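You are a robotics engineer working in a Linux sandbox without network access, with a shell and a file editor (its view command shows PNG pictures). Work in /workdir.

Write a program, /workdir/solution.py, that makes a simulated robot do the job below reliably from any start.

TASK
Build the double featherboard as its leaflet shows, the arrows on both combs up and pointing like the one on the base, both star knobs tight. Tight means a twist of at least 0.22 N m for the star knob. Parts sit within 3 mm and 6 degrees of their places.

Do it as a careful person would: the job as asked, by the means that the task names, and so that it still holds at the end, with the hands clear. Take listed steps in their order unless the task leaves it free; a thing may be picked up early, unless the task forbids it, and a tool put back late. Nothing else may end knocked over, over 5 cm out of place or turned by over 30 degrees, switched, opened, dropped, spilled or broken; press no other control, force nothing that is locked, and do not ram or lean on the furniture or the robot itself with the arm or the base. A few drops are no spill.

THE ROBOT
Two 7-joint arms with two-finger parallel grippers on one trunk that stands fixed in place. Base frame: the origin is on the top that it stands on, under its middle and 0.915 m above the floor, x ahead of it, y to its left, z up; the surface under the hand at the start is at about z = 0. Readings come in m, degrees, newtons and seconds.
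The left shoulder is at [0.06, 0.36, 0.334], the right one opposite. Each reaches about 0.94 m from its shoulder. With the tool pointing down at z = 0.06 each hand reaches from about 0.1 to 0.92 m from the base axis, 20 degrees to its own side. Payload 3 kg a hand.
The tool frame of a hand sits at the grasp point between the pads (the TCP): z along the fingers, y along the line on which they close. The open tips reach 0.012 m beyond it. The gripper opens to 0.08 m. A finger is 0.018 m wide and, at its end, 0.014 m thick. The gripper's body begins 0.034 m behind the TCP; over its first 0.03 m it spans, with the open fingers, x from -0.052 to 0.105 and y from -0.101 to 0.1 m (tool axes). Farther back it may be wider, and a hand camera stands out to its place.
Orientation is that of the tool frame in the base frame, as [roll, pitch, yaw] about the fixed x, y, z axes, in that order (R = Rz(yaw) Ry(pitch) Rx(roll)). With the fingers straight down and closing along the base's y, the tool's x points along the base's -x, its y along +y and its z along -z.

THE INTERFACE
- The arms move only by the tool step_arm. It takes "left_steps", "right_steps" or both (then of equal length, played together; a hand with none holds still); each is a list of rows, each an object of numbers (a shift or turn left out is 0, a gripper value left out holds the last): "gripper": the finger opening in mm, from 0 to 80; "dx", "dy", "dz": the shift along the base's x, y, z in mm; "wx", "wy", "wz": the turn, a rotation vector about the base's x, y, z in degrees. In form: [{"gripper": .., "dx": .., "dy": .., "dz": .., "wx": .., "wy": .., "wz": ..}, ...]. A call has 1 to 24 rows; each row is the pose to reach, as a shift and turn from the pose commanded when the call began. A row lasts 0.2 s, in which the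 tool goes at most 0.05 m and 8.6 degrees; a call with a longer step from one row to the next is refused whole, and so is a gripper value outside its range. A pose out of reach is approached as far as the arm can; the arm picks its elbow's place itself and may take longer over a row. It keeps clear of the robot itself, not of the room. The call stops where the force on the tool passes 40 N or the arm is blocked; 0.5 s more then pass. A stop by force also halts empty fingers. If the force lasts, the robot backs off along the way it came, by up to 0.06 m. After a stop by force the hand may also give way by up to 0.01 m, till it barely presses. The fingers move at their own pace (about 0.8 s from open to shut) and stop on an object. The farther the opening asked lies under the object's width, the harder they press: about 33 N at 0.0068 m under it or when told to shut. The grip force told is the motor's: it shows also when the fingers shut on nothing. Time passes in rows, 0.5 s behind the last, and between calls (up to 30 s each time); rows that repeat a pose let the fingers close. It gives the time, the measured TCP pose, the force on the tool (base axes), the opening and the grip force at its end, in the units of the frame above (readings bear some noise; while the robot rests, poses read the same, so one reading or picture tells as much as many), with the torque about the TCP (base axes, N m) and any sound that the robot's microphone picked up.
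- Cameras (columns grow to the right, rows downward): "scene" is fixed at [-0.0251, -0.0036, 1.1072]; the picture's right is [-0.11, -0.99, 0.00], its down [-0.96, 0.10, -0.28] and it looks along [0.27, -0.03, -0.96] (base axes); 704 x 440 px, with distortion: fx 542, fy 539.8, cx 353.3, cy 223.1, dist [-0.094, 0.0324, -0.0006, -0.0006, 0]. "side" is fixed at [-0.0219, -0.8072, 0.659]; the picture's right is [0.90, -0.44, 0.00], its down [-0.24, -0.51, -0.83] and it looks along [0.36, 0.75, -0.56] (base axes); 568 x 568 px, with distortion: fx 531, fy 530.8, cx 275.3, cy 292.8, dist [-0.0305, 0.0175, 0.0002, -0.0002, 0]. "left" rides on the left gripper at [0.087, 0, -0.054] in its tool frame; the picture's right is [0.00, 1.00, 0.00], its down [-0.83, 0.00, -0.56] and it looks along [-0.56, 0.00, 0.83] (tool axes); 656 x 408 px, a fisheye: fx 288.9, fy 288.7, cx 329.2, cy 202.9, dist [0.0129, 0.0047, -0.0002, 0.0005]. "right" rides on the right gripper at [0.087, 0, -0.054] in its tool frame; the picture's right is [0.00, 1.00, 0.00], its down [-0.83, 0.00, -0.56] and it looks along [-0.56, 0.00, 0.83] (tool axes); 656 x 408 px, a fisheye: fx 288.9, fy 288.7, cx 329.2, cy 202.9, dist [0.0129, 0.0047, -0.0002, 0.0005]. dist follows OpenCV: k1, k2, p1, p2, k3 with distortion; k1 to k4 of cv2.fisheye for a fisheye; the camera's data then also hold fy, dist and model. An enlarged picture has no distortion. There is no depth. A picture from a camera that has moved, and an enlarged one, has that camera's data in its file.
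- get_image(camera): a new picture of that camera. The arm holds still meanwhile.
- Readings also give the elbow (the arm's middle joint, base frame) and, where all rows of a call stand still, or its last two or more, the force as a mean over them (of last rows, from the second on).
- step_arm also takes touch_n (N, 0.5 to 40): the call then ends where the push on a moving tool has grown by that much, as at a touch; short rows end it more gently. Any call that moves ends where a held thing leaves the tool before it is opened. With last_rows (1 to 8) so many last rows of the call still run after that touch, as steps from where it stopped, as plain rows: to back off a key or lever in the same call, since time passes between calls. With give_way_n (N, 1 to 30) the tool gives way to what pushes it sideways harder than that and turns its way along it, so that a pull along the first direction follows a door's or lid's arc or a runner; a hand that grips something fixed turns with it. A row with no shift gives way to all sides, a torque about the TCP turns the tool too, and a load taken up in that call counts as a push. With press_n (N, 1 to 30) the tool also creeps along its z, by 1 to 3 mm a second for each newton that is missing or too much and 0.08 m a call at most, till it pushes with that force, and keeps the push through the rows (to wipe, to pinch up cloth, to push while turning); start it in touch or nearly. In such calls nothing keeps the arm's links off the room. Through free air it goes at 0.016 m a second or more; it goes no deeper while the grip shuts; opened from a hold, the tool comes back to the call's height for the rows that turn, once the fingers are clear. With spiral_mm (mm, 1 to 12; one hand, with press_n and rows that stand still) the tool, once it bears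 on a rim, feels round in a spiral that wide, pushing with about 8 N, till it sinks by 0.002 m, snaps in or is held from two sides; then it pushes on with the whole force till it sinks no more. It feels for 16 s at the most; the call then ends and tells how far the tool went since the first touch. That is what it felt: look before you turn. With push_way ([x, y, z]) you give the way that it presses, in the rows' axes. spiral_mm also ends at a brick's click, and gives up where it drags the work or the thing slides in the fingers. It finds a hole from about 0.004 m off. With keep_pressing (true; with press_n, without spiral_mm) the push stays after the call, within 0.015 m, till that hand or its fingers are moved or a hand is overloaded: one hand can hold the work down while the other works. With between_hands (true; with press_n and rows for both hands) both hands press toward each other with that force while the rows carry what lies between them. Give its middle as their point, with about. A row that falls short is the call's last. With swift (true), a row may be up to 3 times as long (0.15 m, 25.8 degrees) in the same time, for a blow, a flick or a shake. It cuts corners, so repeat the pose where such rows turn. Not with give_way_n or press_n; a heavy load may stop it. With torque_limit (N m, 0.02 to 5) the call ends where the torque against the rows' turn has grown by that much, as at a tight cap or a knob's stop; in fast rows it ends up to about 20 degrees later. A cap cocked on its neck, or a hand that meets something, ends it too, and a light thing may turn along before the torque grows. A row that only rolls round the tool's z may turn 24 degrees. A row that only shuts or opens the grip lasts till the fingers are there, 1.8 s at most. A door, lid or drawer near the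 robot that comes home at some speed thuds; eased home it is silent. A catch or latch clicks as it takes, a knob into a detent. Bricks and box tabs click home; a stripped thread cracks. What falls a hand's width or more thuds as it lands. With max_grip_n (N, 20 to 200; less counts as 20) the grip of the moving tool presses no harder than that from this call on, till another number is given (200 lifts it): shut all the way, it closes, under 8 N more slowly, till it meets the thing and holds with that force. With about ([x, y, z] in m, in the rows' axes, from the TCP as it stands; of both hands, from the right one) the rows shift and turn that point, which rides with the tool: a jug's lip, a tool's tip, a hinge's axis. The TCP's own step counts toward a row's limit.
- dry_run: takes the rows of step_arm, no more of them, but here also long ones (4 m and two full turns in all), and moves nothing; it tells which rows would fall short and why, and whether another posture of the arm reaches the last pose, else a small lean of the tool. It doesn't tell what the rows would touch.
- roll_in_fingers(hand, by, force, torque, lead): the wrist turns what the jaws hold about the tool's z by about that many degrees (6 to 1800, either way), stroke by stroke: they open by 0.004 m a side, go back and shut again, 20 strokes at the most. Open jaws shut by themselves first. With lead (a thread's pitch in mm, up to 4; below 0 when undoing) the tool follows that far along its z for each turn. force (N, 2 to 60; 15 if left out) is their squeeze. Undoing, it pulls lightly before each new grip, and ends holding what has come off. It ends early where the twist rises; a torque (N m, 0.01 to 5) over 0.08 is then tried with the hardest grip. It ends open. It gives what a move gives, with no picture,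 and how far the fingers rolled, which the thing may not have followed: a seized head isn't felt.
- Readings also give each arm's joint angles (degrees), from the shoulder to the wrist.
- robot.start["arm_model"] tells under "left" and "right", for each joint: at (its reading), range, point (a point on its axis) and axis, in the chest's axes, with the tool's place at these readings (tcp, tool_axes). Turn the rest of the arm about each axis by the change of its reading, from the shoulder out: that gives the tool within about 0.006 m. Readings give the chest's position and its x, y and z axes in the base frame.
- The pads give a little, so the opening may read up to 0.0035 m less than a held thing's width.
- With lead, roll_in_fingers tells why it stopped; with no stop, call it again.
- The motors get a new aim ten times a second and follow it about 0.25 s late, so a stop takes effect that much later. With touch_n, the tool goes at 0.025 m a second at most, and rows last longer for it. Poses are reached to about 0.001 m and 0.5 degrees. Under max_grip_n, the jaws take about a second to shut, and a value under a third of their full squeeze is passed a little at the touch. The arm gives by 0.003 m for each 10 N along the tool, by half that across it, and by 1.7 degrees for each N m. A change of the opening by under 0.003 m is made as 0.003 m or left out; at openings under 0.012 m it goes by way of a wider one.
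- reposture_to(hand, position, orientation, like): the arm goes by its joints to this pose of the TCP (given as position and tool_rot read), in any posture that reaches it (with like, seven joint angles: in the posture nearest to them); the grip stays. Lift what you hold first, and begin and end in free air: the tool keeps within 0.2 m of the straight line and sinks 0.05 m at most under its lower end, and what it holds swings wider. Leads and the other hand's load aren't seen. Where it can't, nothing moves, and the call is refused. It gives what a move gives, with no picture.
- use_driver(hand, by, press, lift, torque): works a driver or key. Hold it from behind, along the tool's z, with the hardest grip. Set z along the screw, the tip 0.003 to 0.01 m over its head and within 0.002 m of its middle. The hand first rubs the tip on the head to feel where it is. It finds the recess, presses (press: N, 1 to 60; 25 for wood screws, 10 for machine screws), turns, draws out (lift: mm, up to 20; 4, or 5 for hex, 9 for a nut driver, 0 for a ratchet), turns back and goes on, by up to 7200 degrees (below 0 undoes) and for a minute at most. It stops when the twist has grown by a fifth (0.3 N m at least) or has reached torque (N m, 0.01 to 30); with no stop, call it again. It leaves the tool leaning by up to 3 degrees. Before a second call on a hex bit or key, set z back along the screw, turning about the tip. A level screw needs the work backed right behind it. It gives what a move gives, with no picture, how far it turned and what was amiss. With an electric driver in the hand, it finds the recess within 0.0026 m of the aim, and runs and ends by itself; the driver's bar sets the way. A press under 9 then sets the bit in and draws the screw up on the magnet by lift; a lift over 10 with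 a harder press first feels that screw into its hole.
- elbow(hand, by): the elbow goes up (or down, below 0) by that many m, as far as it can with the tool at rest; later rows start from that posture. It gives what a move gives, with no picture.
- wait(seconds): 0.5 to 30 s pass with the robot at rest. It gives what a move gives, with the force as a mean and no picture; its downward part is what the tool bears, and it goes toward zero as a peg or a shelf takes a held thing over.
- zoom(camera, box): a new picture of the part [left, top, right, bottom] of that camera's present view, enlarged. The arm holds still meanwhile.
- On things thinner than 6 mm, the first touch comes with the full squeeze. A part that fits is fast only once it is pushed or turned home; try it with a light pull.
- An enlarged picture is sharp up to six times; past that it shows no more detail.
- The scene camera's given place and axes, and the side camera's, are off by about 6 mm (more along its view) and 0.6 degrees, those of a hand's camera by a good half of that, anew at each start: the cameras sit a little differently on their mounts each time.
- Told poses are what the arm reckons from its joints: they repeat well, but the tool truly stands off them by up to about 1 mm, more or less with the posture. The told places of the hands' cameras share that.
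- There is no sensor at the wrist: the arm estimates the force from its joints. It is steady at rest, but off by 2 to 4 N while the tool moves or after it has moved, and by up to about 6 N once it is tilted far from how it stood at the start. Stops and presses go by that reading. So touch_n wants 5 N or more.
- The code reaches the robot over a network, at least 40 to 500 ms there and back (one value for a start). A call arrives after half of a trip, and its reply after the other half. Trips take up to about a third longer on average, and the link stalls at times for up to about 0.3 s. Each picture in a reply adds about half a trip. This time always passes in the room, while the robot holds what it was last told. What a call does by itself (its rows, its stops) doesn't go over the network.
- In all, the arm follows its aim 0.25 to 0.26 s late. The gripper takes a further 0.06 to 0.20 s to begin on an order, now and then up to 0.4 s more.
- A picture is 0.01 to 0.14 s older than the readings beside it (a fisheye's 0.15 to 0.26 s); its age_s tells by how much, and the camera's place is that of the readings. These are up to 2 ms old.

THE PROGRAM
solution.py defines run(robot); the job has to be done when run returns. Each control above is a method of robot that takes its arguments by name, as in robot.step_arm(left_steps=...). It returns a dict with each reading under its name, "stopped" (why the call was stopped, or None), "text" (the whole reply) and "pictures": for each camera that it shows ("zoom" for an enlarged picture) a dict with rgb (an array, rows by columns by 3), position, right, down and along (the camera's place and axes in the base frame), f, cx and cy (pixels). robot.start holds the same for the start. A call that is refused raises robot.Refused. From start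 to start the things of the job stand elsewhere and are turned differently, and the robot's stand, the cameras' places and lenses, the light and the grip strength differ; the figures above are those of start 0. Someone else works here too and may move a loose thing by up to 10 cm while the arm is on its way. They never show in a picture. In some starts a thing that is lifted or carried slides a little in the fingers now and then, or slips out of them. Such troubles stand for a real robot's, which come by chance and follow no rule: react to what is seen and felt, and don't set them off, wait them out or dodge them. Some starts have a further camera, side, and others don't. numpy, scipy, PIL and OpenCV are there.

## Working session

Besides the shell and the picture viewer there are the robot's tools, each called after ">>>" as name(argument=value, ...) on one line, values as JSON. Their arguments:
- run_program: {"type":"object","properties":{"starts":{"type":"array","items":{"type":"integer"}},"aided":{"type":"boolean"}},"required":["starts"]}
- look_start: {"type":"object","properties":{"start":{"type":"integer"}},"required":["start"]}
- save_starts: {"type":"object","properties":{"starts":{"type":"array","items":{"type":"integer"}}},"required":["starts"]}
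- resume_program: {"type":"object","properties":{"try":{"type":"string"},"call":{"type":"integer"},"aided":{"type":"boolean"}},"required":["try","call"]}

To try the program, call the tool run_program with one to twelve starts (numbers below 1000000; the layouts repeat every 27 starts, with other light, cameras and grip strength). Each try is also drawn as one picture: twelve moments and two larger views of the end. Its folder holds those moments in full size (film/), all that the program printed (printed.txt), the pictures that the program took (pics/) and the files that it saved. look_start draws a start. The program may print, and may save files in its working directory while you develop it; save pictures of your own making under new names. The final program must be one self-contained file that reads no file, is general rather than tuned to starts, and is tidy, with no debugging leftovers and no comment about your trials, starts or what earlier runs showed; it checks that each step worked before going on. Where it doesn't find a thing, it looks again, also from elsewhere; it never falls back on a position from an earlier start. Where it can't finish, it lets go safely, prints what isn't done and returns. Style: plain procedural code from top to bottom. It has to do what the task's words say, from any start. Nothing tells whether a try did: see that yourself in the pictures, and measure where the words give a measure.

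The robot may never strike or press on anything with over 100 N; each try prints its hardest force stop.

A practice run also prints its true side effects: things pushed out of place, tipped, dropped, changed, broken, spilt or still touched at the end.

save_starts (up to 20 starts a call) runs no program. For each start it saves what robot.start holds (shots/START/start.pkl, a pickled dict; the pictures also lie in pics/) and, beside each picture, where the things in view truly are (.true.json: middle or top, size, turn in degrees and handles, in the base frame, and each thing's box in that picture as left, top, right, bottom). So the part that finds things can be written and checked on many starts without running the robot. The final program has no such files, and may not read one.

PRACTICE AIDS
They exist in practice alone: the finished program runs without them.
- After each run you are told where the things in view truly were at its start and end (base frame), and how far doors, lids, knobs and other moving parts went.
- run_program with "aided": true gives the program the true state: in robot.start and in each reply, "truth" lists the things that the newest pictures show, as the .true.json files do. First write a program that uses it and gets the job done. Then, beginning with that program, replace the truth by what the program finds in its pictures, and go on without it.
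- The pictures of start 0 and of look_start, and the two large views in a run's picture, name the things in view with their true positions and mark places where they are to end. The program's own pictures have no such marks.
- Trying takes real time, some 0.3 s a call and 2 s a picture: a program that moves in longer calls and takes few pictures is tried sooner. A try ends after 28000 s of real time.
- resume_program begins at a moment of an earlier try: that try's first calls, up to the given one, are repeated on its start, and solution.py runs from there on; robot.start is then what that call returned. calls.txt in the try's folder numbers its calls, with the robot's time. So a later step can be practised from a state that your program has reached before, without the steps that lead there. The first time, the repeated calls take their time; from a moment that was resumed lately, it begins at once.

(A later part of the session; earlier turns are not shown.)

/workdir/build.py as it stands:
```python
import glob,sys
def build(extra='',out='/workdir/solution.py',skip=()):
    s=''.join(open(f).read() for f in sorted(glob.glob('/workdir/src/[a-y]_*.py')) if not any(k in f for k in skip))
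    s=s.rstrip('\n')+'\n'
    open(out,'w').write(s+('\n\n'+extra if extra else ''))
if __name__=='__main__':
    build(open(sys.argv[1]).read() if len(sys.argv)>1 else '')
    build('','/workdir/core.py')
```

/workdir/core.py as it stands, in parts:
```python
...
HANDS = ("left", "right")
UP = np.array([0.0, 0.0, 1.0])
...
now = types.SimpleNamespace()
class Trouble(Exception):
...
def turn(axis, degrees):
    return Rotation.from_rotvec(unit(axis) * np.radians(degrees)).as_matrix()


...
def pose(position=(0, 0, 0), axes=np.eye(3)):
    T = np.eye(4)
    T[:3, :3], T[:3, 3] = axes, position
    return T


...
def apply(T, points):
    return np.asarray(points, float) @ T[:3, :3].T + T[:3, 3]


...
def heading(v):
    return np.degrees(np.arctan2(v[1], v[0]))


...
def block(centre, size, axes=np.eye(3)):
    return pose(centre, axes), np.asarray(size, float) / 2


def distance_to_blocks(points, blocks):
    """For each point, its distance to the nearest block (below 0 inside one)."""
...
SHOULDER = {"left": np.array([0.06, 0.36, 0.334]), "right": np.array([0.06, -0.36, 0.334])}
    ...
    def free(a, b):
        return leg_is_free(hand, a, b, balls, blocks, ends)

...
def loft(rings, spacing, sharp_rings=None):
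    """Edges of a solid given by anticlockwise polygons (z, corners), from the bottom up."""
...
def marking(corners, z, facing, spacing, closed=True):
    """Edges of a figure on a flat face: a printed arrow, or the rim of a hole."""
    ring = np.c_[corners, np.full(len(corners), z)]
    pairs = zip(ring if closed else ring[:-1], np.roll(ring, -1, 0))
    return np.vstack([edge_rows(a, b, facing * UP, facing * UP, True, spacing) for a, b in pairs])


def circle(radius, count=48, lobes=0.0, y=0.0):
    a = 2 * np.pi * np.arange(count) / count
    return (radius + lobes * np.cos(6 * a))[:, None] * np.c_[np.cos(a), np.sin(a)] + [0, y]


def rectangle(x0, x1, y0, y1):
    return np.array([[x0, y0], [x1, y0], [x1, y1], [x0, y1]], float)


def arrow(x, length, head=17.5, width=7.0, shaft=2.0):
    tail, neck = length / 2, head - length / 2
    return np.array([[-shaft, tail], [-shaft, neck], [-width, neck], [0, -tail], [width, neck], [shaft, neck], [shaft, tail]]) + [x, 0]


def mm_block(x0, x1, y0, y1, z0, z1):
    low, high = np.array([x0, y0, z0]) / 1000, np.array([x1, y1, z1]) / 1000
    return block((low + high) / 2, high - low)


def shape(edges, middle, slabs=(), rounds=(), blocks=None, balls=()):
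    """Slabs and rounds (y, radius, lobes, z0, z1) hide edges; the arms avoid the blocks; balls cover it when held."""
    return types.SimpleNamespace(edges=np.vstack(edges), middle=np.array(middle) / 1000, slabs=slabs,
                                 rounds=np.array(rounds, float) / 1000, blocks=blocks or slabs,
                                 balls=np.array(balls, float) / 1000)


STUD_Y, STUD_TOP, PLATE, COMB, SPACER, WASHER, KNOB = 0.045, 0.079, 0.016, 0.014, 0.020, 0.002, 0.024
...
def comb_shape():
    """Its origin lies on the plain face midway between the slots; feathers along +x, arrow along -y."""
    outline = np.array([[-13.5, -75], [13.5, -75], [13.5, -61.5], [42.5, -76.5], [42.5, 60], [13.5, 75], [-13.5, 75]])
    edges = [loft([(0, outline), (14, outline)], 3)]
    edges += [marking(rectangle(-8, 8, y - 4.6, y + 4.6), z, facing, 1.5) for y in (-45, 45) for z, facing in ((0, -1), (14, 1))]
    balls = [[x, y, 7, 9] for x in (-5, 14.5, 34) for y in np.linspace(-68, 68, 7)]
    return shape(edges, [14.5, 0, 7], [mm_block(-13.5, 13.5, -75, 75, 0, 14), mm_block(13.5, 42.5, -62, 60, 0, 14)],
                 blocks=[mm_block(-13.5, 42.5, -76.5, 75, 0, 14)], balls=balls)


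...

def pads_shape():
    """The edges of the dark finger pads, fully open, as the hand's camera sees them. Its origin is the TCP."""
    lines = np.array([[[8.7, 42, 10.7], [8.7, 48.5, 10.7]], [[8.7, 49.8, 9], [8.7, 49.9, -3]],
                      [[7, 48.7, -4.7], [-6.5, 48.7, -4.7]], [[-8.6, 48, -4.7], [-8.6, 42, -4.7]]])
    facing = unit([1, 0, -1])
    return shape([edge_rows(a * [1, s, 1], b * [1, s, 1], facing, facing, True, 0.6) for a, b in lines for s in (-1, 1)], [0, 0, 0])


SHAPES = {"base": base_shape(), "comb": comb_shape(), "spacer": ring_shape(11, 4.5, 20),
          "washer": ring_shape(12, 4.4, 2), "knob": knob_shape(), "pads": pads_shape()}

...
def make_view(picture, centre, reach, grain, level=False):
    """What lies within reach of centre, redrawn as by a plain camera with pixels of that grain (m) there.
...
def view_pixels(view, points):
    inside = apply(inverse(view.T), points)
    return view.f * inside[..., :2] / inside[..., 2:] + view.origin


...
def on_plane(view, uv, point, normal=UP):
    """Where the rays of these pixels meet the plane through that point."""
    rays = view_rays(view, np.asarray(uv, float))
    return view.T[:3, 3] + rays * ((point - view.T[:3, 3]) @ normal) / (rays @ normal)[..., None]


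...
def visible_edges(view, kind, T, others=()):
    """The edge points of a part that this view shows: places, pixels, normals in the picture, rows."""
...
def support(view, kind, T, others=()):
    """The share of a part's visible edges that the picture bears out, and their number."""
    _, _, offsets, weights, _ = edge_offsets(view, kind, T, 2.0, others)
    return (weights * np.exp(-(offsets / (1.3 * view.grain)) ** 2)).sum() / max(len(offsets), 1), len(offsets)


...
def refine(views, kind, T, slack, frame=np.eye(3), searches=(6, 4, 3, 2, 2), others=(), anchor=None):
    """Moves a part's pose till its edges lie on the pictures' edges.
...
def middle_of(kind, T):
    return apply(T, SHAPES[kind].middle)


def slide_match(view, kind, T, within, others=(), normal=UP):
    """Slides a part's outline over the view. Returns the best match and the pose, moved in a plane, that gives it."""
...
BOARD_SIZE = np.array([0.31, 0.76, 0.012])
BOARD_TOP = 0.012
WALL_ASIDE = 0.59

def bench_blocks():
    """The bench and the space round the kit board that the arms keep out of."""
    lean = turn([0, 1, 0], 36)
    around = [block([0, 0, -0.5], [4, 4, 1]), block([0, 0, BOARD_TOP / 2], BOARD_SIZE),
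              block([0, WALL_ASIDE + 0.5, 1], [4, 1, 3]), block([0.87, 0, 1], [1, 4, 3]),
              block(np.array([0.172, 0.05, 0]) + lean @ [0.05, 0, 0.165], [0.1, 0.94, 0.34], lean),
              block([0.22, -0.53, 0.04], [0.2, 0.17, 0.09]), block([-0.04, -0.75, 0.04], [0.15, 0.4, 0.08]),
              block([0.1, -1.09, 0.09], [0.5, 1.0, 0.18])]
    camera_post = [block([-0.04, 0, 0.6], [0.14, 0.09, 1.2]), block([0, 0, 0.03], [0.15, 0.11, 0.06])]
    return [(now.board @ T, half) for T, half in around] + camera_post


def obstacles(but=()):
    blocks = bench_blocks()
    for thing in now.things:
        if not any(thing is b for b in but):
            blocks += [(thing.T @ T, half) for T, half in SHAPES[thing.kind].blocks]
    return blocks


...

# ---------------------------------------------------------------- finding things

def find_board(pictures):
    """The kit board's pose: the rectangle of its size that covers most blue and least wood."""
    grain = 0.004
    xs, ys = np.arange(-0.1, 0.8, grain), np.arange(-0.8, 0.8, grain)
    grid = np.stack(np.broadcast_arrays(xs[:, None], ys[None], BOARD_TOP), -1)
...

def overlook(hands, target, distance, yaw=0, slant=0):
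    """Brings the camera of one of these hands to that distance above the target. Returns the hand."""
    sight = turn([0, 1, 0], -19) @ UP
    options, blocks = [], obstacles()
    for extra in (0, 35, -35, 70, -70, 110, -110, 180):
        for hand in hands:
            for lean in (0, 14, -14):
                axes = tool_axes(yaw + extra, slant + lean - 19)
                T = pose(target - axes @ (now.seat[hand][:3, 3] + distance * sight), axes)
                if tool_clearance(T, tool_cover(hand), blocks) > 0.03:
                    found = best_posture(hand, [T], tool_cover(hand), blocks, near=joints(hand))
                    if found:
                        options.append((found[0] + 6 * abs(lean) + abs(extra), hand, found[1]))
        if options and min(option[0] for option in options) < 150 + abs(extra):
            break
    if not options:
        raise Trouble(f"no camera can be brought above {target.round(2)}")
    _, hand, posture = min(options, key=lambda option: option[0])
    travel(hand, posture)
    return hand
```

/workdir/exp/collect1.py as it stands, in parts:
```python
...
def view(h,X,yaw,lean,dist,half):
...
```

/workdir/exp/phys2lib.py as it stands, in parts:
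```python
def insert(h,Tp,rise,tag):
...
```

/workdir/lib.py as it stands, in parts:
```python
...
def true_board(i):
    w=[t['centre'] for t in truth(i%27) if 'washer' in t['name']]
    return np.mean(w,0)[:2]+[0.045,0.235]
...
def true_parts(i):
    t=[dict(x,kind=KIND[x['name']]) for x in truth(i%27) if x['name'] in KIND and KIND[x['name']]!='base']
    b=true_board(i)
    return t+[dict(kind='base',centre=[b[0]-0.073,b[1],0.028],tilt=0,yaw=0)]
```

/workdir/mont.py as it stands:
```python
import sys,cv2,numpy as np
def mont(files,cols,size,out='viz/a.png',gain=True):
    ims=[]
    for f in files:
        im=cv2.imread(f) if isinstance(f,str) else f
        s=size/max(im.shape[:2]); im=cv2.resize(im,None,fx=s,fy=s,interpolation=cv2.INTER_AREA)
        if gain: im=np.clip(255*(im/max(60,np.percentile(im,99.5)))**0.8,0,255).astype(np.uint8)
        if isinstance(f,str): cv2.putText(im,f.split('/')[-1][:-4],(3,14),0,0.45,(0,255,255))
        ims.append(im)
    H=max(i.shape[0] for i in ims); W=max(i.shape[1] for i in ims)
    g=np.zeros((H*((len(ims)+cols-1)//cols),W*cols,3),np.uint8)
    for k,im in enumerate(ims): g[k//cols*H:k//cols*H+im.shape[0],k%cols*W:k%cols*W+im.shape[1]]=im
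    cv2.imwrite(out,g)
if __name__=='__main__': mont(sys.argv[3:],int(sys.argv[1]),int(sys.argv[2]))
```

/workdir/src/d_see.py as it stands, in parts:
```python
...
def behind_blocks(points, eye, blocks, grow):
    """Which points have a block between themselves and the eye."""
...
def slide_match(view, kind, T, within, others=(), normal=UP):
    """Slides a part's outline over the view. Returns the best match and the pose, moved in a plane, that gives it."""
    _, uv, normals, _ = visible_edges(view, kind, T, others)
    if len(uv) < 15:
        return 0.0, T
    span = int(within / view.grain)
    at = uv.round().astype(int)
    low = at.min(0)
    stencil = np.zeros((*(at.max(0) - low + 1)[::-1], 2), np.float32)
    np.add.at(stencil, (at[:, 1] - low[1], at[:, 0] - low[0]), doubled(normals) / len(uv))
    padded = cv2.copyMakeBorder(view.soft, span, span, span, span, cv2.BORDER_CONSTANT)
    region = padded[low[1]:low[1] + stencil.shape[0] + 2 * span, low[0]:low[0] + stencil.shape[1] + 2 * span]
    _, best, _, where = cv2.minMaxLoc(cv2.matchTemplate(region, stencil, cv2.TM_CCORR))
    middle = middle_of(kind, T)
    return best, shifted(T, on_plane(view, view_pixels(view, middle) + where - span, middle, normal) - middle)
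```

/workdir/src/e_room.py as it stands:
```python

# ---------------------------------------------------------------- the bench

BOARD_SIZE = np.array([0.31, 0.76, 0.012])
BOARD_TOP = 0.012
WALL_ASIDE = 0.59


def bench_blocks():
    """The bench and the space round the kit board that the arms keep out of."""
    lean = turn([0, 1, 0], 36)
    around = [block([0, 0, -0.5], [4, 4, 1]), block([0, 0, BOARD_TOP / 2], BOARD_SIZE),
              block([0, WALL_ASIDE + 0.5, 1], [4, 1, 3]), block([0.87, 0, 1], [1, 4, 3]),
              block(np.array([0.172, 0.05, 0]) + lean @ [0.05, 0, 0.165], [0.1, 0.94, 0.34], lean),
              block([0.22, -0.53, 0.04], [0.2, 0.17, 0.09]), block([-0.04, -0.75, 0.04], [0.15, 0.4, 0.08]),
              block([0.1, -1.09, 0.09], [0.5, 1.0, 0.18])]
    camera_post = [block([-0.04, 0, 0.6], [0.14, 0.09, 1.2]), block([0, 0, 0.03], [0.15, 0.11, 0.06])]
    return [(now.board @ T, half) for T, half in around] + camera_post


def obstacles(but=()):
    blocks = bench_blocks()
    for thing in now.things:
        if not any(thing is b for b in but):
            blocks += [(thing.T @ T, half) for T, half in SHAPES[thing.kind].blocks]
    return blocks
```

View /workdir/viz/a.png

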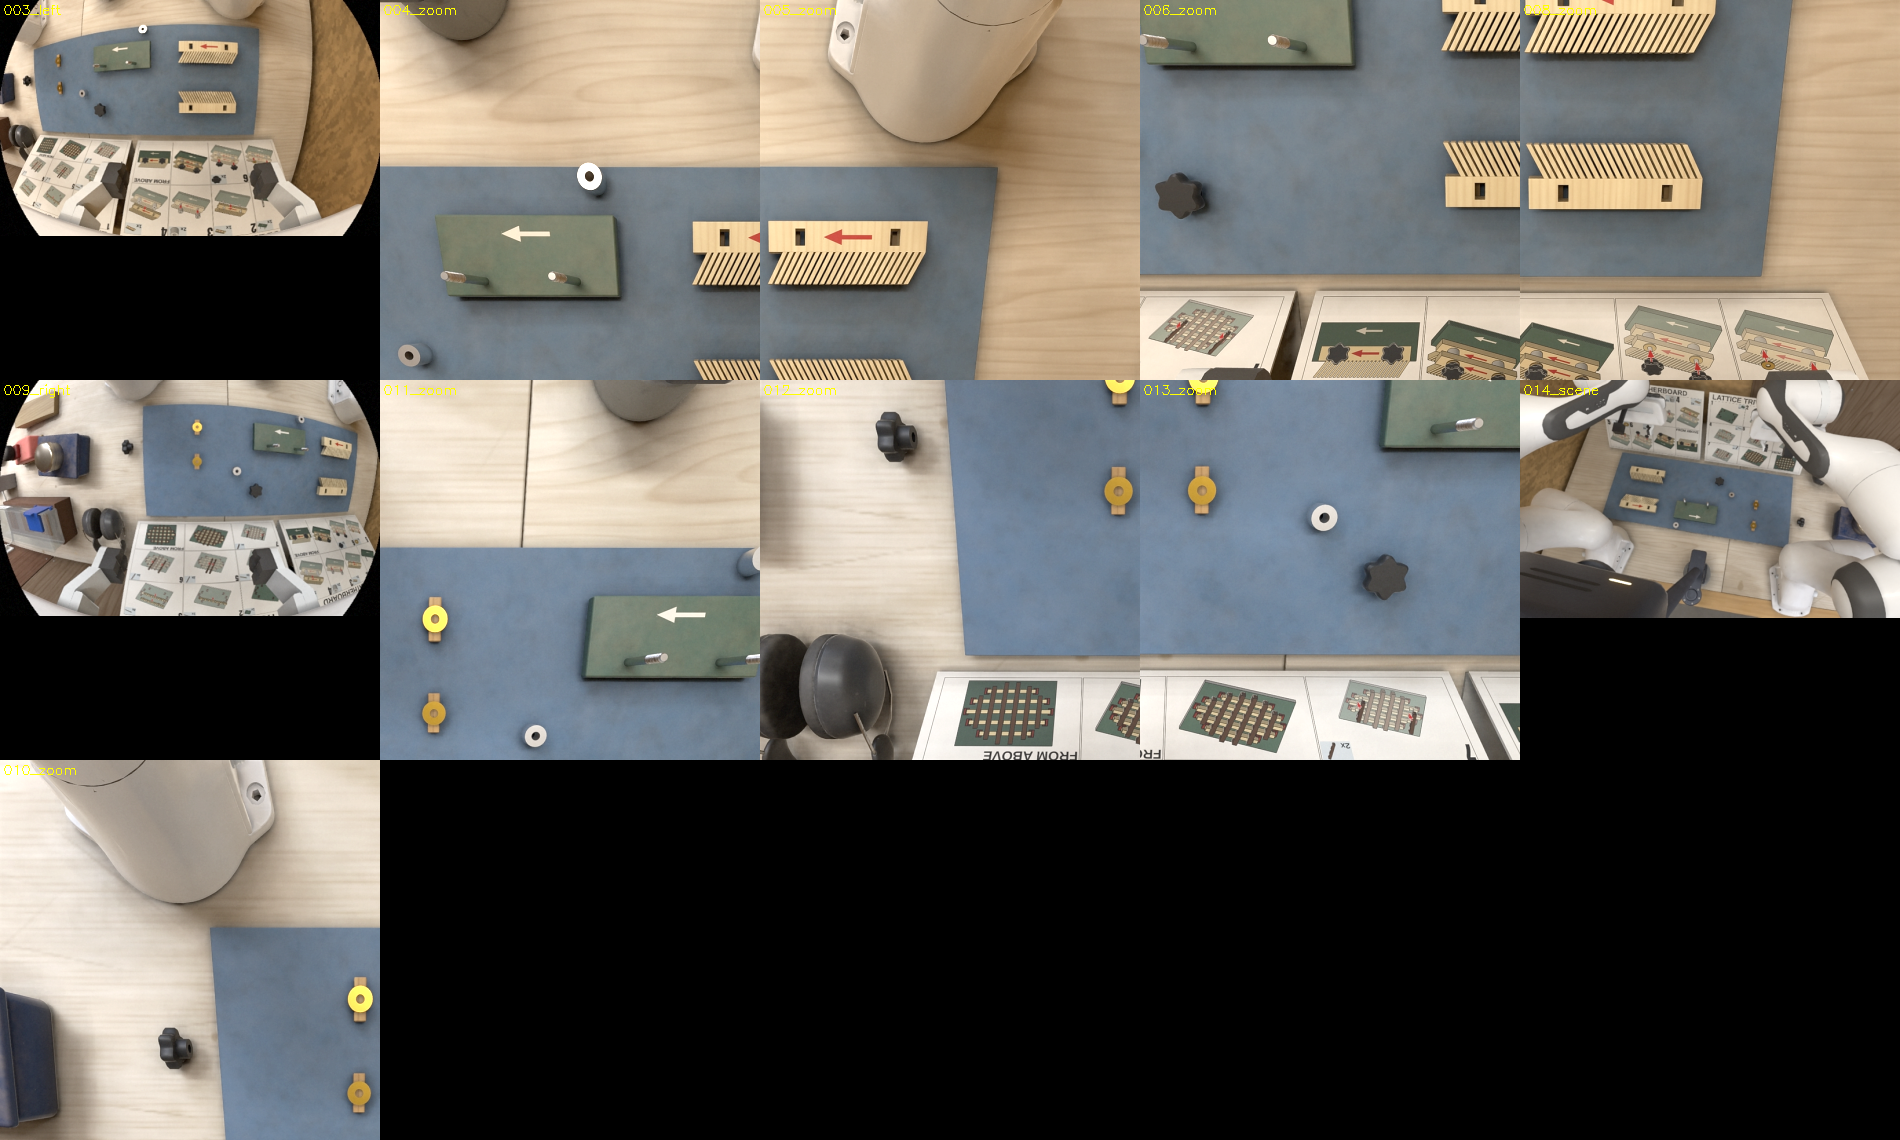

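```bash
cd /workdir && python3 - <<'EOF'
s=open('src/c_shapes.py').read()
s=s.replace('''    balls = [[x, y, 7, 9] for x''','''    edges.append(marking(arrow(0.4, 46.2), 14, 1, 1.5))
    balls = [[x, y, 7, 9] for x''')
s=s.replace('''def pads_shape():''','''def board_shape():
    outline = rectangle(-155, 155, -380, 380)
    return shape([loft([(0, outline), (12, outline)], 5)], [0, 0, 12], [mm_block(-155, 155, -380, 380, 0, 12)])


def pads_shape():''').replace('"pads": pads_shape()','"board": board_shape(), "pads": pads_shape()')
open('src/c_shapes.py','w').write(s)
s=open('src/e_room.py').read()
a=s.index('def bench_blocks'); b=s.index('def obstacles')
s=s[:a]+'''RISERS = [(x, -0.235) for x in (-0.09, 0)] + [(x, 0.234 + y) for x in (-0.075, 0.055) for y in (-0.045, 0.045)]


def ground_blocks():
    """The bench top, the kit board and the risers on it."""
    blocks = [block([0, 0, -0.5], [4, 4, 1]), block([0, 0, BOARD_TOP / 2], BOARD_SIZE)]
    blocks += [block([x, y, BOARD_TOP + 0.004], [0.043, 0.012, 0.008]) for x, y in RISERS]
    return [(now.board @ T, half) for T, half in blocks]


def room_blocks():
    """The space round the kit board that the arms keep out of: walls, leaflets, other gear, the camera's post."""
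    lean = turn([0, 1, 0], 36)
    around = [block([0, WALL_ASIDE + 0.5, 1], [4, 1, 3]), block([0.87, 0, 1], [1, 4, 3]),
              block(np.array([0.172, 0.05, 0]) + lean @ [0.05, 0, 0.165], [0.1, 0.94, 0.34], lean),
              block([0.22, -0.53, 0.04], [0.2, 0.17, 0.09]), block([-0.04, -0.75, 0.04], [0.15, 0.4, 0.08]),
              block([0.1, -1.09, 0.09], [0.5, 1.0, 0.18])]
    camera_post = [block([-0.04, 0, 0.6], [0.14, 0.09, 1.2]), block([0, 0, 0.03], [0.15, 0.11, 0.06])]
    return [(now.board @ T, half) for T, half in around] + camera_post


def blocks_of(things):
    return [(thing.T @ T, half) for thing in things for T, half in SHAPES[thing.kind].blocks]


def obstacles(but=None):
    return ground_blocks() + room_blocks() + blocks_of(thing for thing in now.things if thing is not but)

'''
open('src/e_room.py','w').write(s)
s=open('src/g_find.py').read()
a=s.index('def overlook')
s=s[:a]+'''def lying_ways(kind):
    """The ways in which a part may lie, as axes: first the common ones, then those propped on an edge."""
    common, propped = {
        "base": ([(0, 4, 0)], []),
        "comb": ([(0, 4, 0), (180, 4, 0)], [(tilt, 4, 0) for tilt in (-90, -20, 20, 160, 200)]),
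        "spacer": ([(0, 360, 0), (90, 15, 0)], [(30, 30, 0), (60, 30, 0)]),
        "washer": ([(0, 360, 0)], [(25, 45, 0)]),
        "knob": ([(tilt, 360, spin) for tilt in (0, 180) for spin in (0, 15, 30, 45)] + [(52, 15, 30), (90, 15, 30)],
                 [(tilt, 30, spin) for tilt in (25, 70, 115, 155) for spin in (0, 30)])}[kind]
    return [[turn(UP, yaw) @ turn([0, 1, 0], tilt) @ turn(UP, spin) for tilt, step, spin in ways for yaw in range(0, 360, step)]
            for ways in (common, propped)]


def lay(kind, axes, spot):
    """The pose of a part that lies with these axes and has its lowest point at the height of the spot under its middle."""
    form = SHAPES[kind]
    middle = axes @ form.middle
    return pose(spot - [middle[0], middle[1], (form.edges[:, :3] @ axes[2]).min()], axes)


def levels(spot, reach, things):
    """The heights of what lies under a spot or within reach of it, the one right under it first."""
    points = spot[:2] + np.vstack([[0, 0], circle(reach, 8)])
    tops = np.zeros(len(points))
    for T, half in ground_blocks() + blocks_of(thing for thing in things if thing.kind in LARGE):
        top = T[2, 3] + np.abs(T[2, :3]) @ half
        over = distance_to_blocks(np.c_[points, np.full(len(points), T[2, 3])], [(T, half)]) < 0.001
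        tops[over] = np.maximum(tops[over], top)
    return list(dict.fromkeys(tops.round(3)))


def silhouette(view, kind, T):
    mask = np.zeros(view.valid.shape, np.uint8)
    outline = cv2.convexHull(view_pixels(view, apply(T, SHAPES[kind].edges[:, :3])).round().astype(np.int32))
    return cv2.fillConvexPoly(mask, outline, 1) > 0


def busy_spots(view):
    """Pixels round which edges run in all directions, as on a small thing; the busiest first."""
    width = 0.008 / view.grain
    busy = (cv2.GaussianBlur(np.linalg.norm(view.field, axis=-1), (0, 0), width)
            - np.linalg.norm(cv2.GaussianBlur(view.field, (0, 0), width), axis=-1))
    rows, columns = np.nonzero((busy == ndimage.maximum_filter(busy, int(3 * width))) & (busy > 1.25 * np.median(busy) + 0.015))
    return np.c_[columns, rows][np.argsort(-busy[rows, columns])]


def best_fits(view, kind, guesses, within, others, count):
    """Slides each guess over the view and fits the best few. Returns their supports and poses, the best first."""
    matches = sorted((slide_match(view, kind, T, within, others) for T in guesses), key=lambda match: -match[0])
    fits = [refine([view], kind, T, [8, 8, 1.5, 6, 6, 12], searches=(5, 4, 3, 2), others=others) for _, T in matches[:count]]
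    return sorted(((support(view, kind, T, others)[0], T) for T in fits), key=lambda fit: -fit[0])


'''+s[a:]
s=s.replace('''finding things

''','''finding things

LARGE, SMALL = ("base", "comb"), ("spacer", "washer", "knob")


''',1)
open('src/g_find.py','w').write(s)
EOF
python3 build.py; cat > exp/sv.py <<'EOF'
import sys; sys.path.insert(0,'/workdir')
from core import *
import core
from lib import *
import time
np.set_printoptions(precision=2,suppress=True,linewidth=160)
RUNS=sorted(glob.glob('/workdir/runs/*/survey.pkl'))
def load(f):
    d=pickle.load(open(f,'rb')); now.board=d['board']; now.mount=d['mount']; now.things=[]
    return int(f.split('start')[1].split('/')[0]),d
def board_fit(d):
    views=[make_view(d['pics'][h][0][1],d['pics'][h][0][0],0.3,0.0015,True) for h in HANDS]
    now.board=refine(views,'board',now.board,[20,20,0.1,0.05,0.05,2],searches=(16,12,8,4,3,2))
    return views
def toim(v): return np.clip(255*(v.image/np.percentile(v.image,99.5))**0.8,0,255).astype(np.uint8)[:,:,::-1].copy()
EOF
cat > exp/s1.py <<'EOF'
from sv import *
for f in RUNS:
    i,d=load(f); views=board_fit(d)
    print(i,(now.board[:2,3]-true_board(i))*1000,round(heading(now.board[:3,0]),2),[round(support(v,'board',now.board)[0],2) for v in views])
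    t=time.time()
    for v in views:
        c=on_plane(v,[v.half,v.half],np.array([0,0,0.012]))
        for kind in LARGE:
            ms=[slide_match(v,kind,lay(kind,R,c+[0,0,0.004*(kind=='comb')]),0.25) for R in lying_ways(kind)[0]]
            ms.sort(key=lambda m:-m[0]); out=[]
            for s,T in ms:
                if all(np.linalg.norm(middle_of(kind,T)-middle_of(kind,U))>0.05 for _,U in out): out.append((s,T))
            print('   ',v.picture['camera'],kind,[(round(s,2),(middle_of(kind,T)[:2]-now.board[:2,3]).round(3).tolist(),round(heading(T[:3,1])),round(T[2,2])) for s,T in out[:3]])
    print(time.time()-t)
EOF
cd exp; python3 s1.py | head -42
```

```text
28 [ 0.25 -1.46] -0.16 [np.float64(0.65), np.float64(0.69)]
    left base [(0.45, [-0.073, -0.001], 90, 1), (0.41, [-0.114, 0.235], -90, 1), (0.32, [0.193, -0.014], -18, 1)]
    left comb [(0.73, [0.056, 0.235], 90, -1), (0.72, [-0.075, 0.235], 90, 1), (0.26, [0.2, 0.209], -98, 1)]
    right base [(0.4, [0.209, -0.172], 78, 1), (0.33, [0.126, -0.317], -90, 1), (0.32, [0.213, -0.228], -102, 1)]
    right comb [(0.36, [0.205, -0.224], -106, -1), (0.3, [0.194, -0.123], 90, -1), (0.27, [0.198, -0.057], 78, 1)]
11.712558507919312
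30 [-1.93 -0.88] -0.19 [np.float64(0.55), np.float64(0.74)]
    left base [(0.49, [-0.072, -0.002], 90, 1), (0.38, [-0.112, 0.224], -90, 1), (0.32, [0.219, -0.024], -22, 1)]
    left comb [(0.72, [-0.075, 0.236], 90, 1), (0.71, [0.056, 0.234], 90, -1), (0.24, [0.2, 0.209], -98, 1)]
    right base [(0.37, [0.207, -0.172], 78, 1), (0.33, [0.212, -0.227], -102, 1), (0.32, [0.126, -0.122], -90, 1)]
    right comb [(0.36, [0.216, -0.19], 74, -1), (0.28, [0.194, -0.124], 90, -1), (0.28, [-0.181, -0.081], -90, -1)]
13.9752516746521
37 [-2.06 -1.38] 0.06 [np.float64(0.73), np.float64(0.74)]
    left base [(0.39, [-0.073, -0.002], 90, 1), (0.38, [-0.113, 0.233], -90, 1), (0.26, [0.195, 0.221], -114, 1)]
    left comb [(0.74, [0.057, 0.235], 90, -1), (0.71, [-0.075, 0.236], 90, 1), (0.24, [-0.075, 0.344], 178, -1)]
    right base [(0.37, [0.185, -0.044], 90, 1), (0.32, [0.202, -0.204], 74, 1), (0.27, [0.128, -0.126], -90, 1)]
    right comb [(0.33, [0.196, -0.057], 90, -1), (0.33, [0.208, -0.223], -106, -1), (0.22, [0.101, -0.347], -2, -1)]
12.418914079666138
33 [-1.85  0.47] 0.0 [np.float64(0.55), np.float64(0.77)]
    left base [(0.43, [-0.074, 0.001], 90, 1), (0.38, [-0.114, 0.226], -90, 1), (0.27, [0.19, 0.223], -98, 1)]
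    left comb [(0.75, [0.056, 0.236], 90, -1), (0.72, [-0.076, 0.236], 90, 1), (0.24, [0.201, 0.216], -98, 1)]
    right base [(0.35, [0.205, -0.187], 74, 1), (0.34, [0.126, -0.317], -90, 1), (0.33, [0.213, -0.239], -98, 1)]
    right comb [(0.36, [0.207, -0.226], -106, -1), (0.3, [0.193, -0.091], 90, -1), (0.28, [-0.124, -0.302], -90, -1)]
12.947799921035767
35 [-1.94 -0.89] 0.22 [np.float64(0.76), np.float64(0.71)]
    left base [(0.46, [-0.114, 0.239], -90, 1), (0.44, [-0.072, -0.001], 90, 1), (0.31, [0.194, -0.011], -18, 1)]
    left comb [(0.77, [0.056, 0.237], 90, -1), (0.72, [-0.077, 0.237], 90, 1), (0.25, [0.201, 0.219], -98, 1)]
    right base [(0.37, [0.186, -0.046], 90, 1), (0.33, [0.202, -0.207], 74, 1), (0.29, [0.203, -0.321], -90, 1)]
    right comb [(0.35, [0.197, -0.06], 90, -1), (0.34, [0.207, -0.225], -106, -1), (0.23, [0.1, -0.35], -2, -1)]
13.620692253112793
36 [-1.05 -0.94] -0.16 [np.float64(0.65), np.float64(0.77)]
    left base [(0.41, [-0.072, -0.001], 90, 1), (0.38, [-0.065, 0.235], -90, 1), (0.31, [0.128, 0.157], -82, 1)]
    left comb [(0.77, [0.058, 0.237], 90, -1), (0.71, [-0.075, 0.235], 90, 1), (0.25, [0.203, 0.218], -98, 1)]
    right base [(0.38, [0.184, -0.075], 90, 1), (0.35, [0.2, -0.202], 74, 1), (0.33, [0.128, -0.108], -90, 1)]
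    right comb [(0.36, [0.193, -0.058], 90, -1), (0.35, [0.206, -0.224], -106, -1), (0.25, [-0.065, -0.013], -90, 1)]
12.943695306777954
38 [-0.14 -0.81] 0.01 [np.float64(0.65), np.float64(0.74)]
    left base [(0.36, [-0.073, 0.001], 90, 1), (0.36, [-0.066, 0.236], -90, 1), (0.28, [0.212, -0.017], -22, 1)]
    left comb [(0.69, [-0.077, 0.236], 90, 1), (0.68, [0.055, 0.236], 90, -1), (0.22, [0.207, 0.21], -98, 1)]
    right base [(0.33, [0.2, -0.206], 74, 1), (0.28, [0.127, -0.277], -90, 1), (0.27, [0.203, -0.298], 94, 1)]
    right comb [(0.33, [0.216, -0.191], 74, -1), (0.27, [0.196, -0.057], 86, -1), (0.24, [-0.181, -0.078], -90, -1)]
14.296325445175171
```

```bash
cd /workdir && python3 - <<'EOF'
s=open('src/d_see.py').read()
a=s.index('    padded = cv2.copyMakeBorder'); b=s.index('    _, best, _, where')
s=s[:a]+'''    corner = np.maximum(low - span, 0)
    region = view.soft[corner[1]:low[1] + stencil.shape[0] + span, corner[0]:low[0] + stencil.shape[1] + span]
'''+s[b:]
s=s.replace("view_pixels(view, middle) + where - span,","view_pixels(view, middle) + corner + where - low,")
open('src/d_see.py','w').write(s)
s=open('src/g_find.py').read()
s=s.replace('''def busy_spots(view):''','''def blank_out(view, things):
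    """Takes these things, the room and the robot out of what is searched in a view."""
    across = np.linspace(0, 2 * view.half, 80)
    points = on_plane(view, np.stack(np.meshgrid(across, across), -1).reshape(-1, 2), BOARD_TOP * UP)
    columns = [block(SHOULDER[hand] * [1, 1, 0.5], [0.13, 0.13, 0.36]) for hand in HANDS]
    hidden = behind_blocks(points, view.T[:3, 3], room_blocks() + columns + view.picture["hiders"], 0.002)
    view.free = view.valid & ~cv2.resize(hidden.reshape(80, 80).astype(np.uint8), view.valid.shape).astype(bool)
    for thing in things:
        view.free &= ~silhouette(view, thing.kind, thing.T, 0.003)
    view.soft = view.soft * view.free[..., None]


def colour_of(view, kind, T):
    """A part's yellowness and brightness against those of the board, as logarithms."""
    inside = silhouette(view, kind, T, -0.002) & view.valid
    if not inside.any():
        return np.zeros(2)
    red, green, blue = np.log((view.image[inside] + 4) / now.board_colour[view.picture["camera"]]).T
    return np.array([np.median(red - blue), np.median(green)])


def busy_spots(view):''')
s=s.replace('''def silhouette(view, kind, T):
    mask = np.zeros(view.valid.shape, np.uint8)
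    outline = cv2.convexHull(view_pixels(view, apply(T, SHAPES[kind].edges[:, :3])).round().astype(np.int32))
    return cv2.fillConvexPoly(mask, outline, 1) > 0''','''def silhouette(view, kind, T, grow):
    """The pixels that a part covers, with a margin of that many metres."""
    points, mask = SHAPES[kind].edges[:, :3], np.zeros(view.valid.shape, np.uint8)
    stud = points[:, 2] > PLATE + 0.001
    pieces = [~stud, np.hypot(points[:, 0], points[:, 1] - STUD_Y) < 0.005, np.hypot(points[:, 0], points[:, 1] + STUD_Y) < 0.005]
    for piece in pieces if kind == "base" else [slice(None)]:
        outline = cv2.convexHull(np.clip(view_pixels(view, apply(T, points[piece])), -9999, 9999).round().astype(np.int32))
        cv2.fillConvexPoly(mask, outline, 1)
        cv2.polylines(mask, [outline], True, int(grow > 0), max(1, int(2 * abs(grow) / view.grain)))
    return mask > 0''')
s=s.replace('''    busy = (cv2.GaussianBlur(np.linalg.norm(view.field, axis=-1), (0, 0), width)
            - np.linalg.norm(cv2.GaussianBlur(view.field, (0, 0), width), axis=-1))
    rows, columns = np.nonzero((busy == ndimage.maximum_filter(busy, int(3 * width))) & (busy > 1.25 * np.median(busy) + 0.015))''','''    busy = (cv2.GaussianBlur(np.linalg.norm(view.soft, axis=-1) ** 2, (0, 0), width)
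            - np.linalg.norm(cv2.GaussianBlur(view.soft * np.linalg.norm(view.soft, axis=-1, keepdims=True), (0, 0), width), axis=-1))
    rows, columns = np.nonzero((busy == ndimage.maximum_filter(busy, int(3 * width))) & (busy > 0.015) & view.free)
    view.busy = busy''')
open('src/g_find.py','w').write(s)
EOF
python3 build.py; cat >> exp/sv.py <<'EOF'
NS=types.SimpleNamespace
def board_colour(views):
    now.board_colour={}
    for v in views:
        now.board_colour[v.picture['camera']]=np.median(v.image[silhouette(v,'board',now.board,-0.01)&v.valid],0)+4
def large(views):
    things=[]
    for v in views[:1]:
        c=on_plane(v,[v.half,v.half],np.array([0,0,0.012]))
        for kind,n in (('comb',2),('base',1)):
            for k in range(n):
                blank_out(v,things)
                s,T=max((slide_match(v,kind,lay(kind,R,c+[0,0,0.008*(kind=='comb')]),0.3) for R in lying_ways(kind)[0]),key=lambda m:m[0])
                things.append(NS(kind=kind,T=refine([v],kind,T,[8,8,1,1,1,5]),s=s))
    return things
EOF
cat > exp/s2.py <<'EOF'
from sv import *
import os
for f in RUNS:
    i,d=load(f); views=board_fit(d); board_colour(views)
    g=f.replace('survey','large')
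    if not os.path.exists(g): pickle.dump(large(views),open(g,'wb'))
    L=pickle.load(open(g,'rb')); tr=[t for t in true_parts(i) if t['kind'] in SMALL]
    rec={}; false=[]
    for h in HANDS:
        for c,p in d['pics'][h][1:]:
            v=make_view(p,c,0.15,0.0005,True); blank_out(v,L)
            for uv in busy_spots(v):
                X=on_plane(v,uv,np.array([0,0,0.022]))
                if np.abs(X-c)[:2].max()>0.125: continue
                ds=[np.linalg.norm(X[:2]-t['centre'][:2]) for t in tr]; k=int(np.argmin(ds)); b=round(float(v.busy[uv[1],uv[0]]),3)
                if ds[k]<0.03: rec.setdefault(k,[]).append((b,round(ds[k]*1000)))
                else: false.append(b)
    print(i,[ (t['kind'][0]+str(t['tilt']),rec.get(k,[None])[:2]) for k,t in enumerate(tr)],sorted(false)[::-1][:6],len(false))
EOF
cd exp; python3 s2.py
```

```text
28 [('s0', [(0.299, 3)]), ('s0', [(0.232, 2)]), ('w0', [(0.371, 7)]), ('w0', [(0.249, 13), (0.332, 10)]), ('k3', [(0.174, 22), (0.127, 18)]), ('k0', [(0.124, 13), (0.077, 22)])] [0.287, 0.242, 0.158, 0.139, 0.109, 0.107] 19
30 [('s0', [(0.272, 3)]), ('s0', [(0.279, 2)]), ('w0', [(0.366, 6)]), ('w0', [(0.218, 13), (0.312, 9)]), ('k90', [(0.286, 5), (0.298, 8)]), ('k0', [(0.131, 14), (0.071, 17)])] [0.252, 0.226, 0.191, 0.144, 0.124, 0.116] 27
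37 [('s0', [(0.218, 3)]), ('s0', [(0.261, 2)]), ('w0', [(0.283, 5)]), ('w0', [(0.159, 12), (0.194, 11)]), ('k90', [(0.163, 13), (0.159, 10)]), ('k0', [(0.062, 13)])] [0.212, 0.129, 0.118, 0.116, 0.101, 0.098] 20
33 [('s90', [(0.308, 16), (0.162, 10)]), ('s0', [(0.254, 2)]), ('w0', [(0.316, 7)]), ('w0', [(0.195, 15), (0.27, 9)]), ('k0', [(0.09, 13), (0.058, 20)]), ('k0', [(0.069, 15), (0.067, 16)])] [0.234, 0.219, 0.165, 0.15, 0.118, 0.101] 20
35 [('s90', [(0.336, 13)]), ('s0', [(0.383, 9)]), ('w0', [(0.285, 5)]), ('w0', [(0.157, 13), (0.207, 11)]), ('k0', [(0.066, 15), (0.041, 17)]), ('k0', [(0.055, 14), (0.049, 20)])] [0.198, 0.185, 0.135, 0.126, 0.109, 0.094] 23
36 [('s0', [(0.294, 1)]), ('s0', [(0.252, 1)]), ('w0', [(0.374, 7)]), ('w0', [(0.265, 12), (0.316, 10)]), ('k0', [(0.135, 23), (0.132, 19)]), ('k0', [(0.087, 15), (0.075, 18)])] [0.303, 0.284, 0.252, 0.218, 0.159, 0.12] 26
38 [('s90', [(0.268, 15), (0.28, 14)]), ('s0', [(0.199, 2), (0.214, 2)]), ('w0', [(0.261, 8)]), ('w0', [(0.145, 11), (0.21, 11)]), ('k0', [(0.08, 14), (0.06, 16)]), ('k0', [(0.076, 13), (0.073, 14)])] [0.229, 0.161, 0.102, 0.098, 0.084, 0.074] 14
40 [('s0', [(0.198, 1)]), ('s0', [(0.286, 3)]), ('w0', [(0.369, 7)]), ('w0', [(0.242, 12), (0.304, 10)]), ('k3', [(0.199, 23), (0.108, 20)]), ('k0', [(0.15, 12)])] [0.244, 0.236, 0.192, 0.169, 0.143, 0.131] 23
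43 [('s0', [(0.281, 1), (0.281, 2)]), ('s90', [(0.312, 15)]), ('w0', [(0.368, 6)]), ('w0', [(0.233, 12), (0.298, 11)]), ('k3', [(0.182, 25), (0.137, 21)]), ('k0', [(0.072, 14), (0.061, 19)])] [0.249, 0.213, 0.159, 0.121, 0.111, 0.088] 20
44 [('s0', [(0.306, 0), (0.296, 2)]), ('s90', [(0.334, 16)]), ('w0', [(0.382, 9)]), ('w0', [(0.253, 11), (0.339, 10)]), ('k52', [(0.211, 12), (0.197, 12)]), ('k0', [(0.138, 13)])] [0.294, 0.238, 0.198, 0.139, 0.135, 0.129] 23
49 [('s90', [(0.388, 11)]), ('s0', [(0.274, 6), (0.302, 7)]), ('w0', [(0.392, 11)]), ('w0', [(0.345, 13)]), ('k3', [(0.238, 23), (0.214, 20)]), ('k90', [(0.294, 5)])] [0.285, 0.206, 0.149, 0.14, 0.12, 0.103] 23
50 [('s90', [(0.278, 12)]), ('s0', [(0.142, 7)]), ('w0', [(0.26, 7)]), ('w0', [(0.128, 14), (0.156, 13)]), ('k0', [(0.046, 14), (0.04, 16)]), ('k0', [(0.053, 12), (0.05, 22)])] [0.158, 0.125, 0.072, 0.062, 0.057, 0.057] 18
52 [('s0', [(0.314, 3)]), ('s0', [(0.225, 2)]), ('w0', [(0.296, 6)]), ('w0', [(0.226, 9)]), ('k180', [(0.192, 7), (0.164, 26)]), ('k0', [(0.057, 15), (0.046, 18)])] [0.227, 0.15, 0.102, 0.093, 0.091, 0.084] 25
```

```bash
cd /workdir && sed -i 's/width = 0.008 \/ view.grain/width = 0.01 \/ view.grain/; s/(busy > 0.015)/(busy > 0.02)/' src/g_find.py && python3 build.py && cat > exp/s3.py <<'EOF'
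from sv import *
WAYS={k:lying_ways(k) for k in SMALL}
rows=[]
for f in RUNS:
    i,d=load(f); views=board_fit(d); board_colour(views)
    L=pickle.load(open(f.replace('survey','large'),'rb')); tr=[t for t in true_parts(i) if t['kind'] in SMALL]
    for h in HANDS:
        for c,p in d['pics'][h][1:]:
            v=make_view(p,c,0.15,0.0005,True); blank_out(v,L)
            for uv in busy_spots(v):
                X=on_plane(v,uv,np.array([0,0,0.022]))
                if np.abs(X-c)[:2].max()>0.125: continue
                ds=[np.linalg.norm(X[:2]-t['centre'][:2]) for t in tr]; k=int(np.argmin(ds))
                t=tr[k] if ds[k]<0.03 else None
                r={}
                for kind in SMALL:
                    z=levels(X,0.01,L)[0]
                    s,T=best_fits(v,kind,[lay(kind,R,np.r_[X[:2],z]) for R in WAYS[kind][0]],0.025,L,4)[0]
                    u=view_pixels(v,middle_of(kind,T)).round().astype(int)
                    im=toim(v)
                    for q in visible_edges(v,kind,T,L)[1]: im[int(q[1]+.5),int(q[0]+.5)]=(0,0,255)
                    r[kind]=(s,T,colour_of(v,kind,T),cv2.getRectSubPix(im,(110,110),tuple(map(float,u))))
                rows.append((i,t,r,X))
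pickle.dump(rows,open('rows.pkl','wb'))
EOF
cd exp; time python3 s3.py; cat > s4.py <<'EOF'
from sv import *
rows=pickle.load(open('rows.pkl','rb'))
for kind in SMALL:
    for lying in (0,1):
        R=[(i,t,r) for i,t,r,X in rows if t and t['kind']==kind and (t['tilt']>10)==lying]
        if not R: continue
        print(kind,lying,len(R))
        for k2 in SMALL:
            A=np.array([[r[k2][0],*r[k2][2],1000*np.linalg.norm(middle_of(k2,r[k2][1])[:2]-t['centre'][:2])] for i,t,r in R])
            print('   as',k2,'support',np.percentile(A[:,0],[0,10,50,100]),'yel',np.percentile(A[:,1],[0,50,100]),'bri',np.percentile(A[:,2],[0,50,100]),'err',np.percentile(A[:,3],[50,90,100]))
for k2 in SMALL:
    A=np.array([[r[k2][0],*r[k2][2]] for i,t,r,X in rows if not t]); print('false',k2,len(A),A[np.argsort(-A[:,0])[:5]].round(2).tolist())
EOF
python3 s4.py
```

```text
spacer 0 23
   as spacer support [0.5  0.64 0.77 0.93] yel [0.21 0.38 0.56] bri [0.27 0.69 1.27] err [1.41 2.58 3.46]
   as washer support [0.5  0.64 0.69 0.75] yel [0.21 0.38 0.57] bri [0.3  0.69 1.28] err [ 5.57  8.54 12.  ]
   as knob support [0.16 0.16 0.2  0.24] yel [-0.05  0.1   0.4 ] bri [-0.19  0.08  0.74] err [1.35 3.57 4.79]
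spacer 1 9
   as spacer support [0.52 0.53 0.62 0.67] yel [0.37 0.41 0.49] bri [0.36 0.51 0.68] err [1.39 4.65 6.88]
   as washer support [0.15 0.17 0.2  0.22] yel [0.31 0.38 0.52] bri [0.3  0.95 1.27] err [ 7.65  9.32 14.49]
   as knob support [0.19 0.2  0.24 0.36] yel [0.47 0.49 0.53] bri [0.21 0.57 0.99] err [ 8.45 10.82 12.7 ]
washer 0 29
   as spacer support [0.47 0.51 0.57 0.62] yel [1.28 1.71 1.78] bri [0.2  0.45 1.1 ] err [1.85 2.7  3.36]
   as washer support [0.73 0.83 0.91 0.97] yel [1.29 1.72 1.79] bri [0.2  0.45 1.1 ] err [1.23 1.93 3.11]
   as knob support [0.16 0.18 0.2  0.26] yel [0.13 1.04 1.15] bri [0.05 0.29 0.61] err [ 6.4   8.92 13.57]
knob 0 38
   as spacer support [0.19 0.22 0.27 0.45] yel [0.3  0.35 0.52] bri [-0.86 -0.55  0.75] err [ 9.1  20.85 40.39]
   as washer support [0.15 0.16 0.19 0.23] yel [0.25 0.34 0.4 ] bri [-0.82 -0.58 -0.14] err [ 7.8  11.56 15.44]
   as knob support [0.3  0.43 0.57 0.77] yel [0.3  0.35 0.42] bri [-0.83 -0.59 -0.15] err [1.1  2.45 5.78]
knob 1 7
   as spacer support [0.27 0.31 0.38 0.43] yel [0.4  0.47 0.53] bri [-0.96 -0.7   0.72] err [15.07 29.27 36.54]
   as washer support [0.19 0.2  0.21 0.3 ] yel [0.3  0.5  0.58] bri [-1.06 -0.95 -0.19] err [ 3.11 10.11 10.15]
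   as knob support [0.42 0.43 0.47 0.49] yel [0.31 0.39 0.43] bri [-0.85 -0.75 -0.28] err [1.97 2.07 2.1 ]
false spacer 196 [[0.73, 0.57, 0.23], [0.66, 0.56, 0.49], [0.63, 0.25, 0.88], [0.59, 0.24, 0.86], [0.46, 0.47, 0.79]]
false washer 196 [[0.28, 0.3, 0.06], [0.27, 0.56, 0.36], [0.23, 0.3, 0.08], [0.23, 0.54, 0.27], [0.22, 0.54, 0.38]]
false knob 196 [[0.45, 0.13, -0.31], [0.44, 0.11, -0.31], [0.44, 0.38, 0.53], [0.44, 0.3, 0.56], [0.43, 0.27, -0.29]]
real	4m11.222s
user	4m10.982s
sys	0m0.732s
```

```bash
cd /workdir/exp; cat > s5.py <<'EOF'
from sv import *
from mont import mont
rows=pickle.load(open('rows.pkl','rb')); ims=[]
def add(i,r,k):
    im=cv2.resize(r[k][3],None,fx=2,fy=2); cv2.putText(im,f'{i} {k} {r[k][0]:.2f}',(2,14),0,0.5,(0,255,255)); ims.append(im)
for k in ('spacer','knob'):
    for i,t,r,X in sorted([x for x in rows if not x[1]],key=lambda x:-x[2][k][0])[:8]: add(i,r,k)
    for i,t,r,X in sorted([x for x in rows if x[1] and x[1]['kind']==k and x[1]['tilt']<10],key=lambda x:x[2][k][0])[:4]: add(i,r,k)
    for i,t,r,X in sorted([x for x in rows if x[1] and x[1]['kind']==k and x[1]['tilt']>10],key=lambda x:x[2][k][0])[:4]: add(i,r,k)
mont(ims,8,220,'/workdir/viz/a.png',False)
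EOF
python3 s5.py
```

```text
(no output)
```

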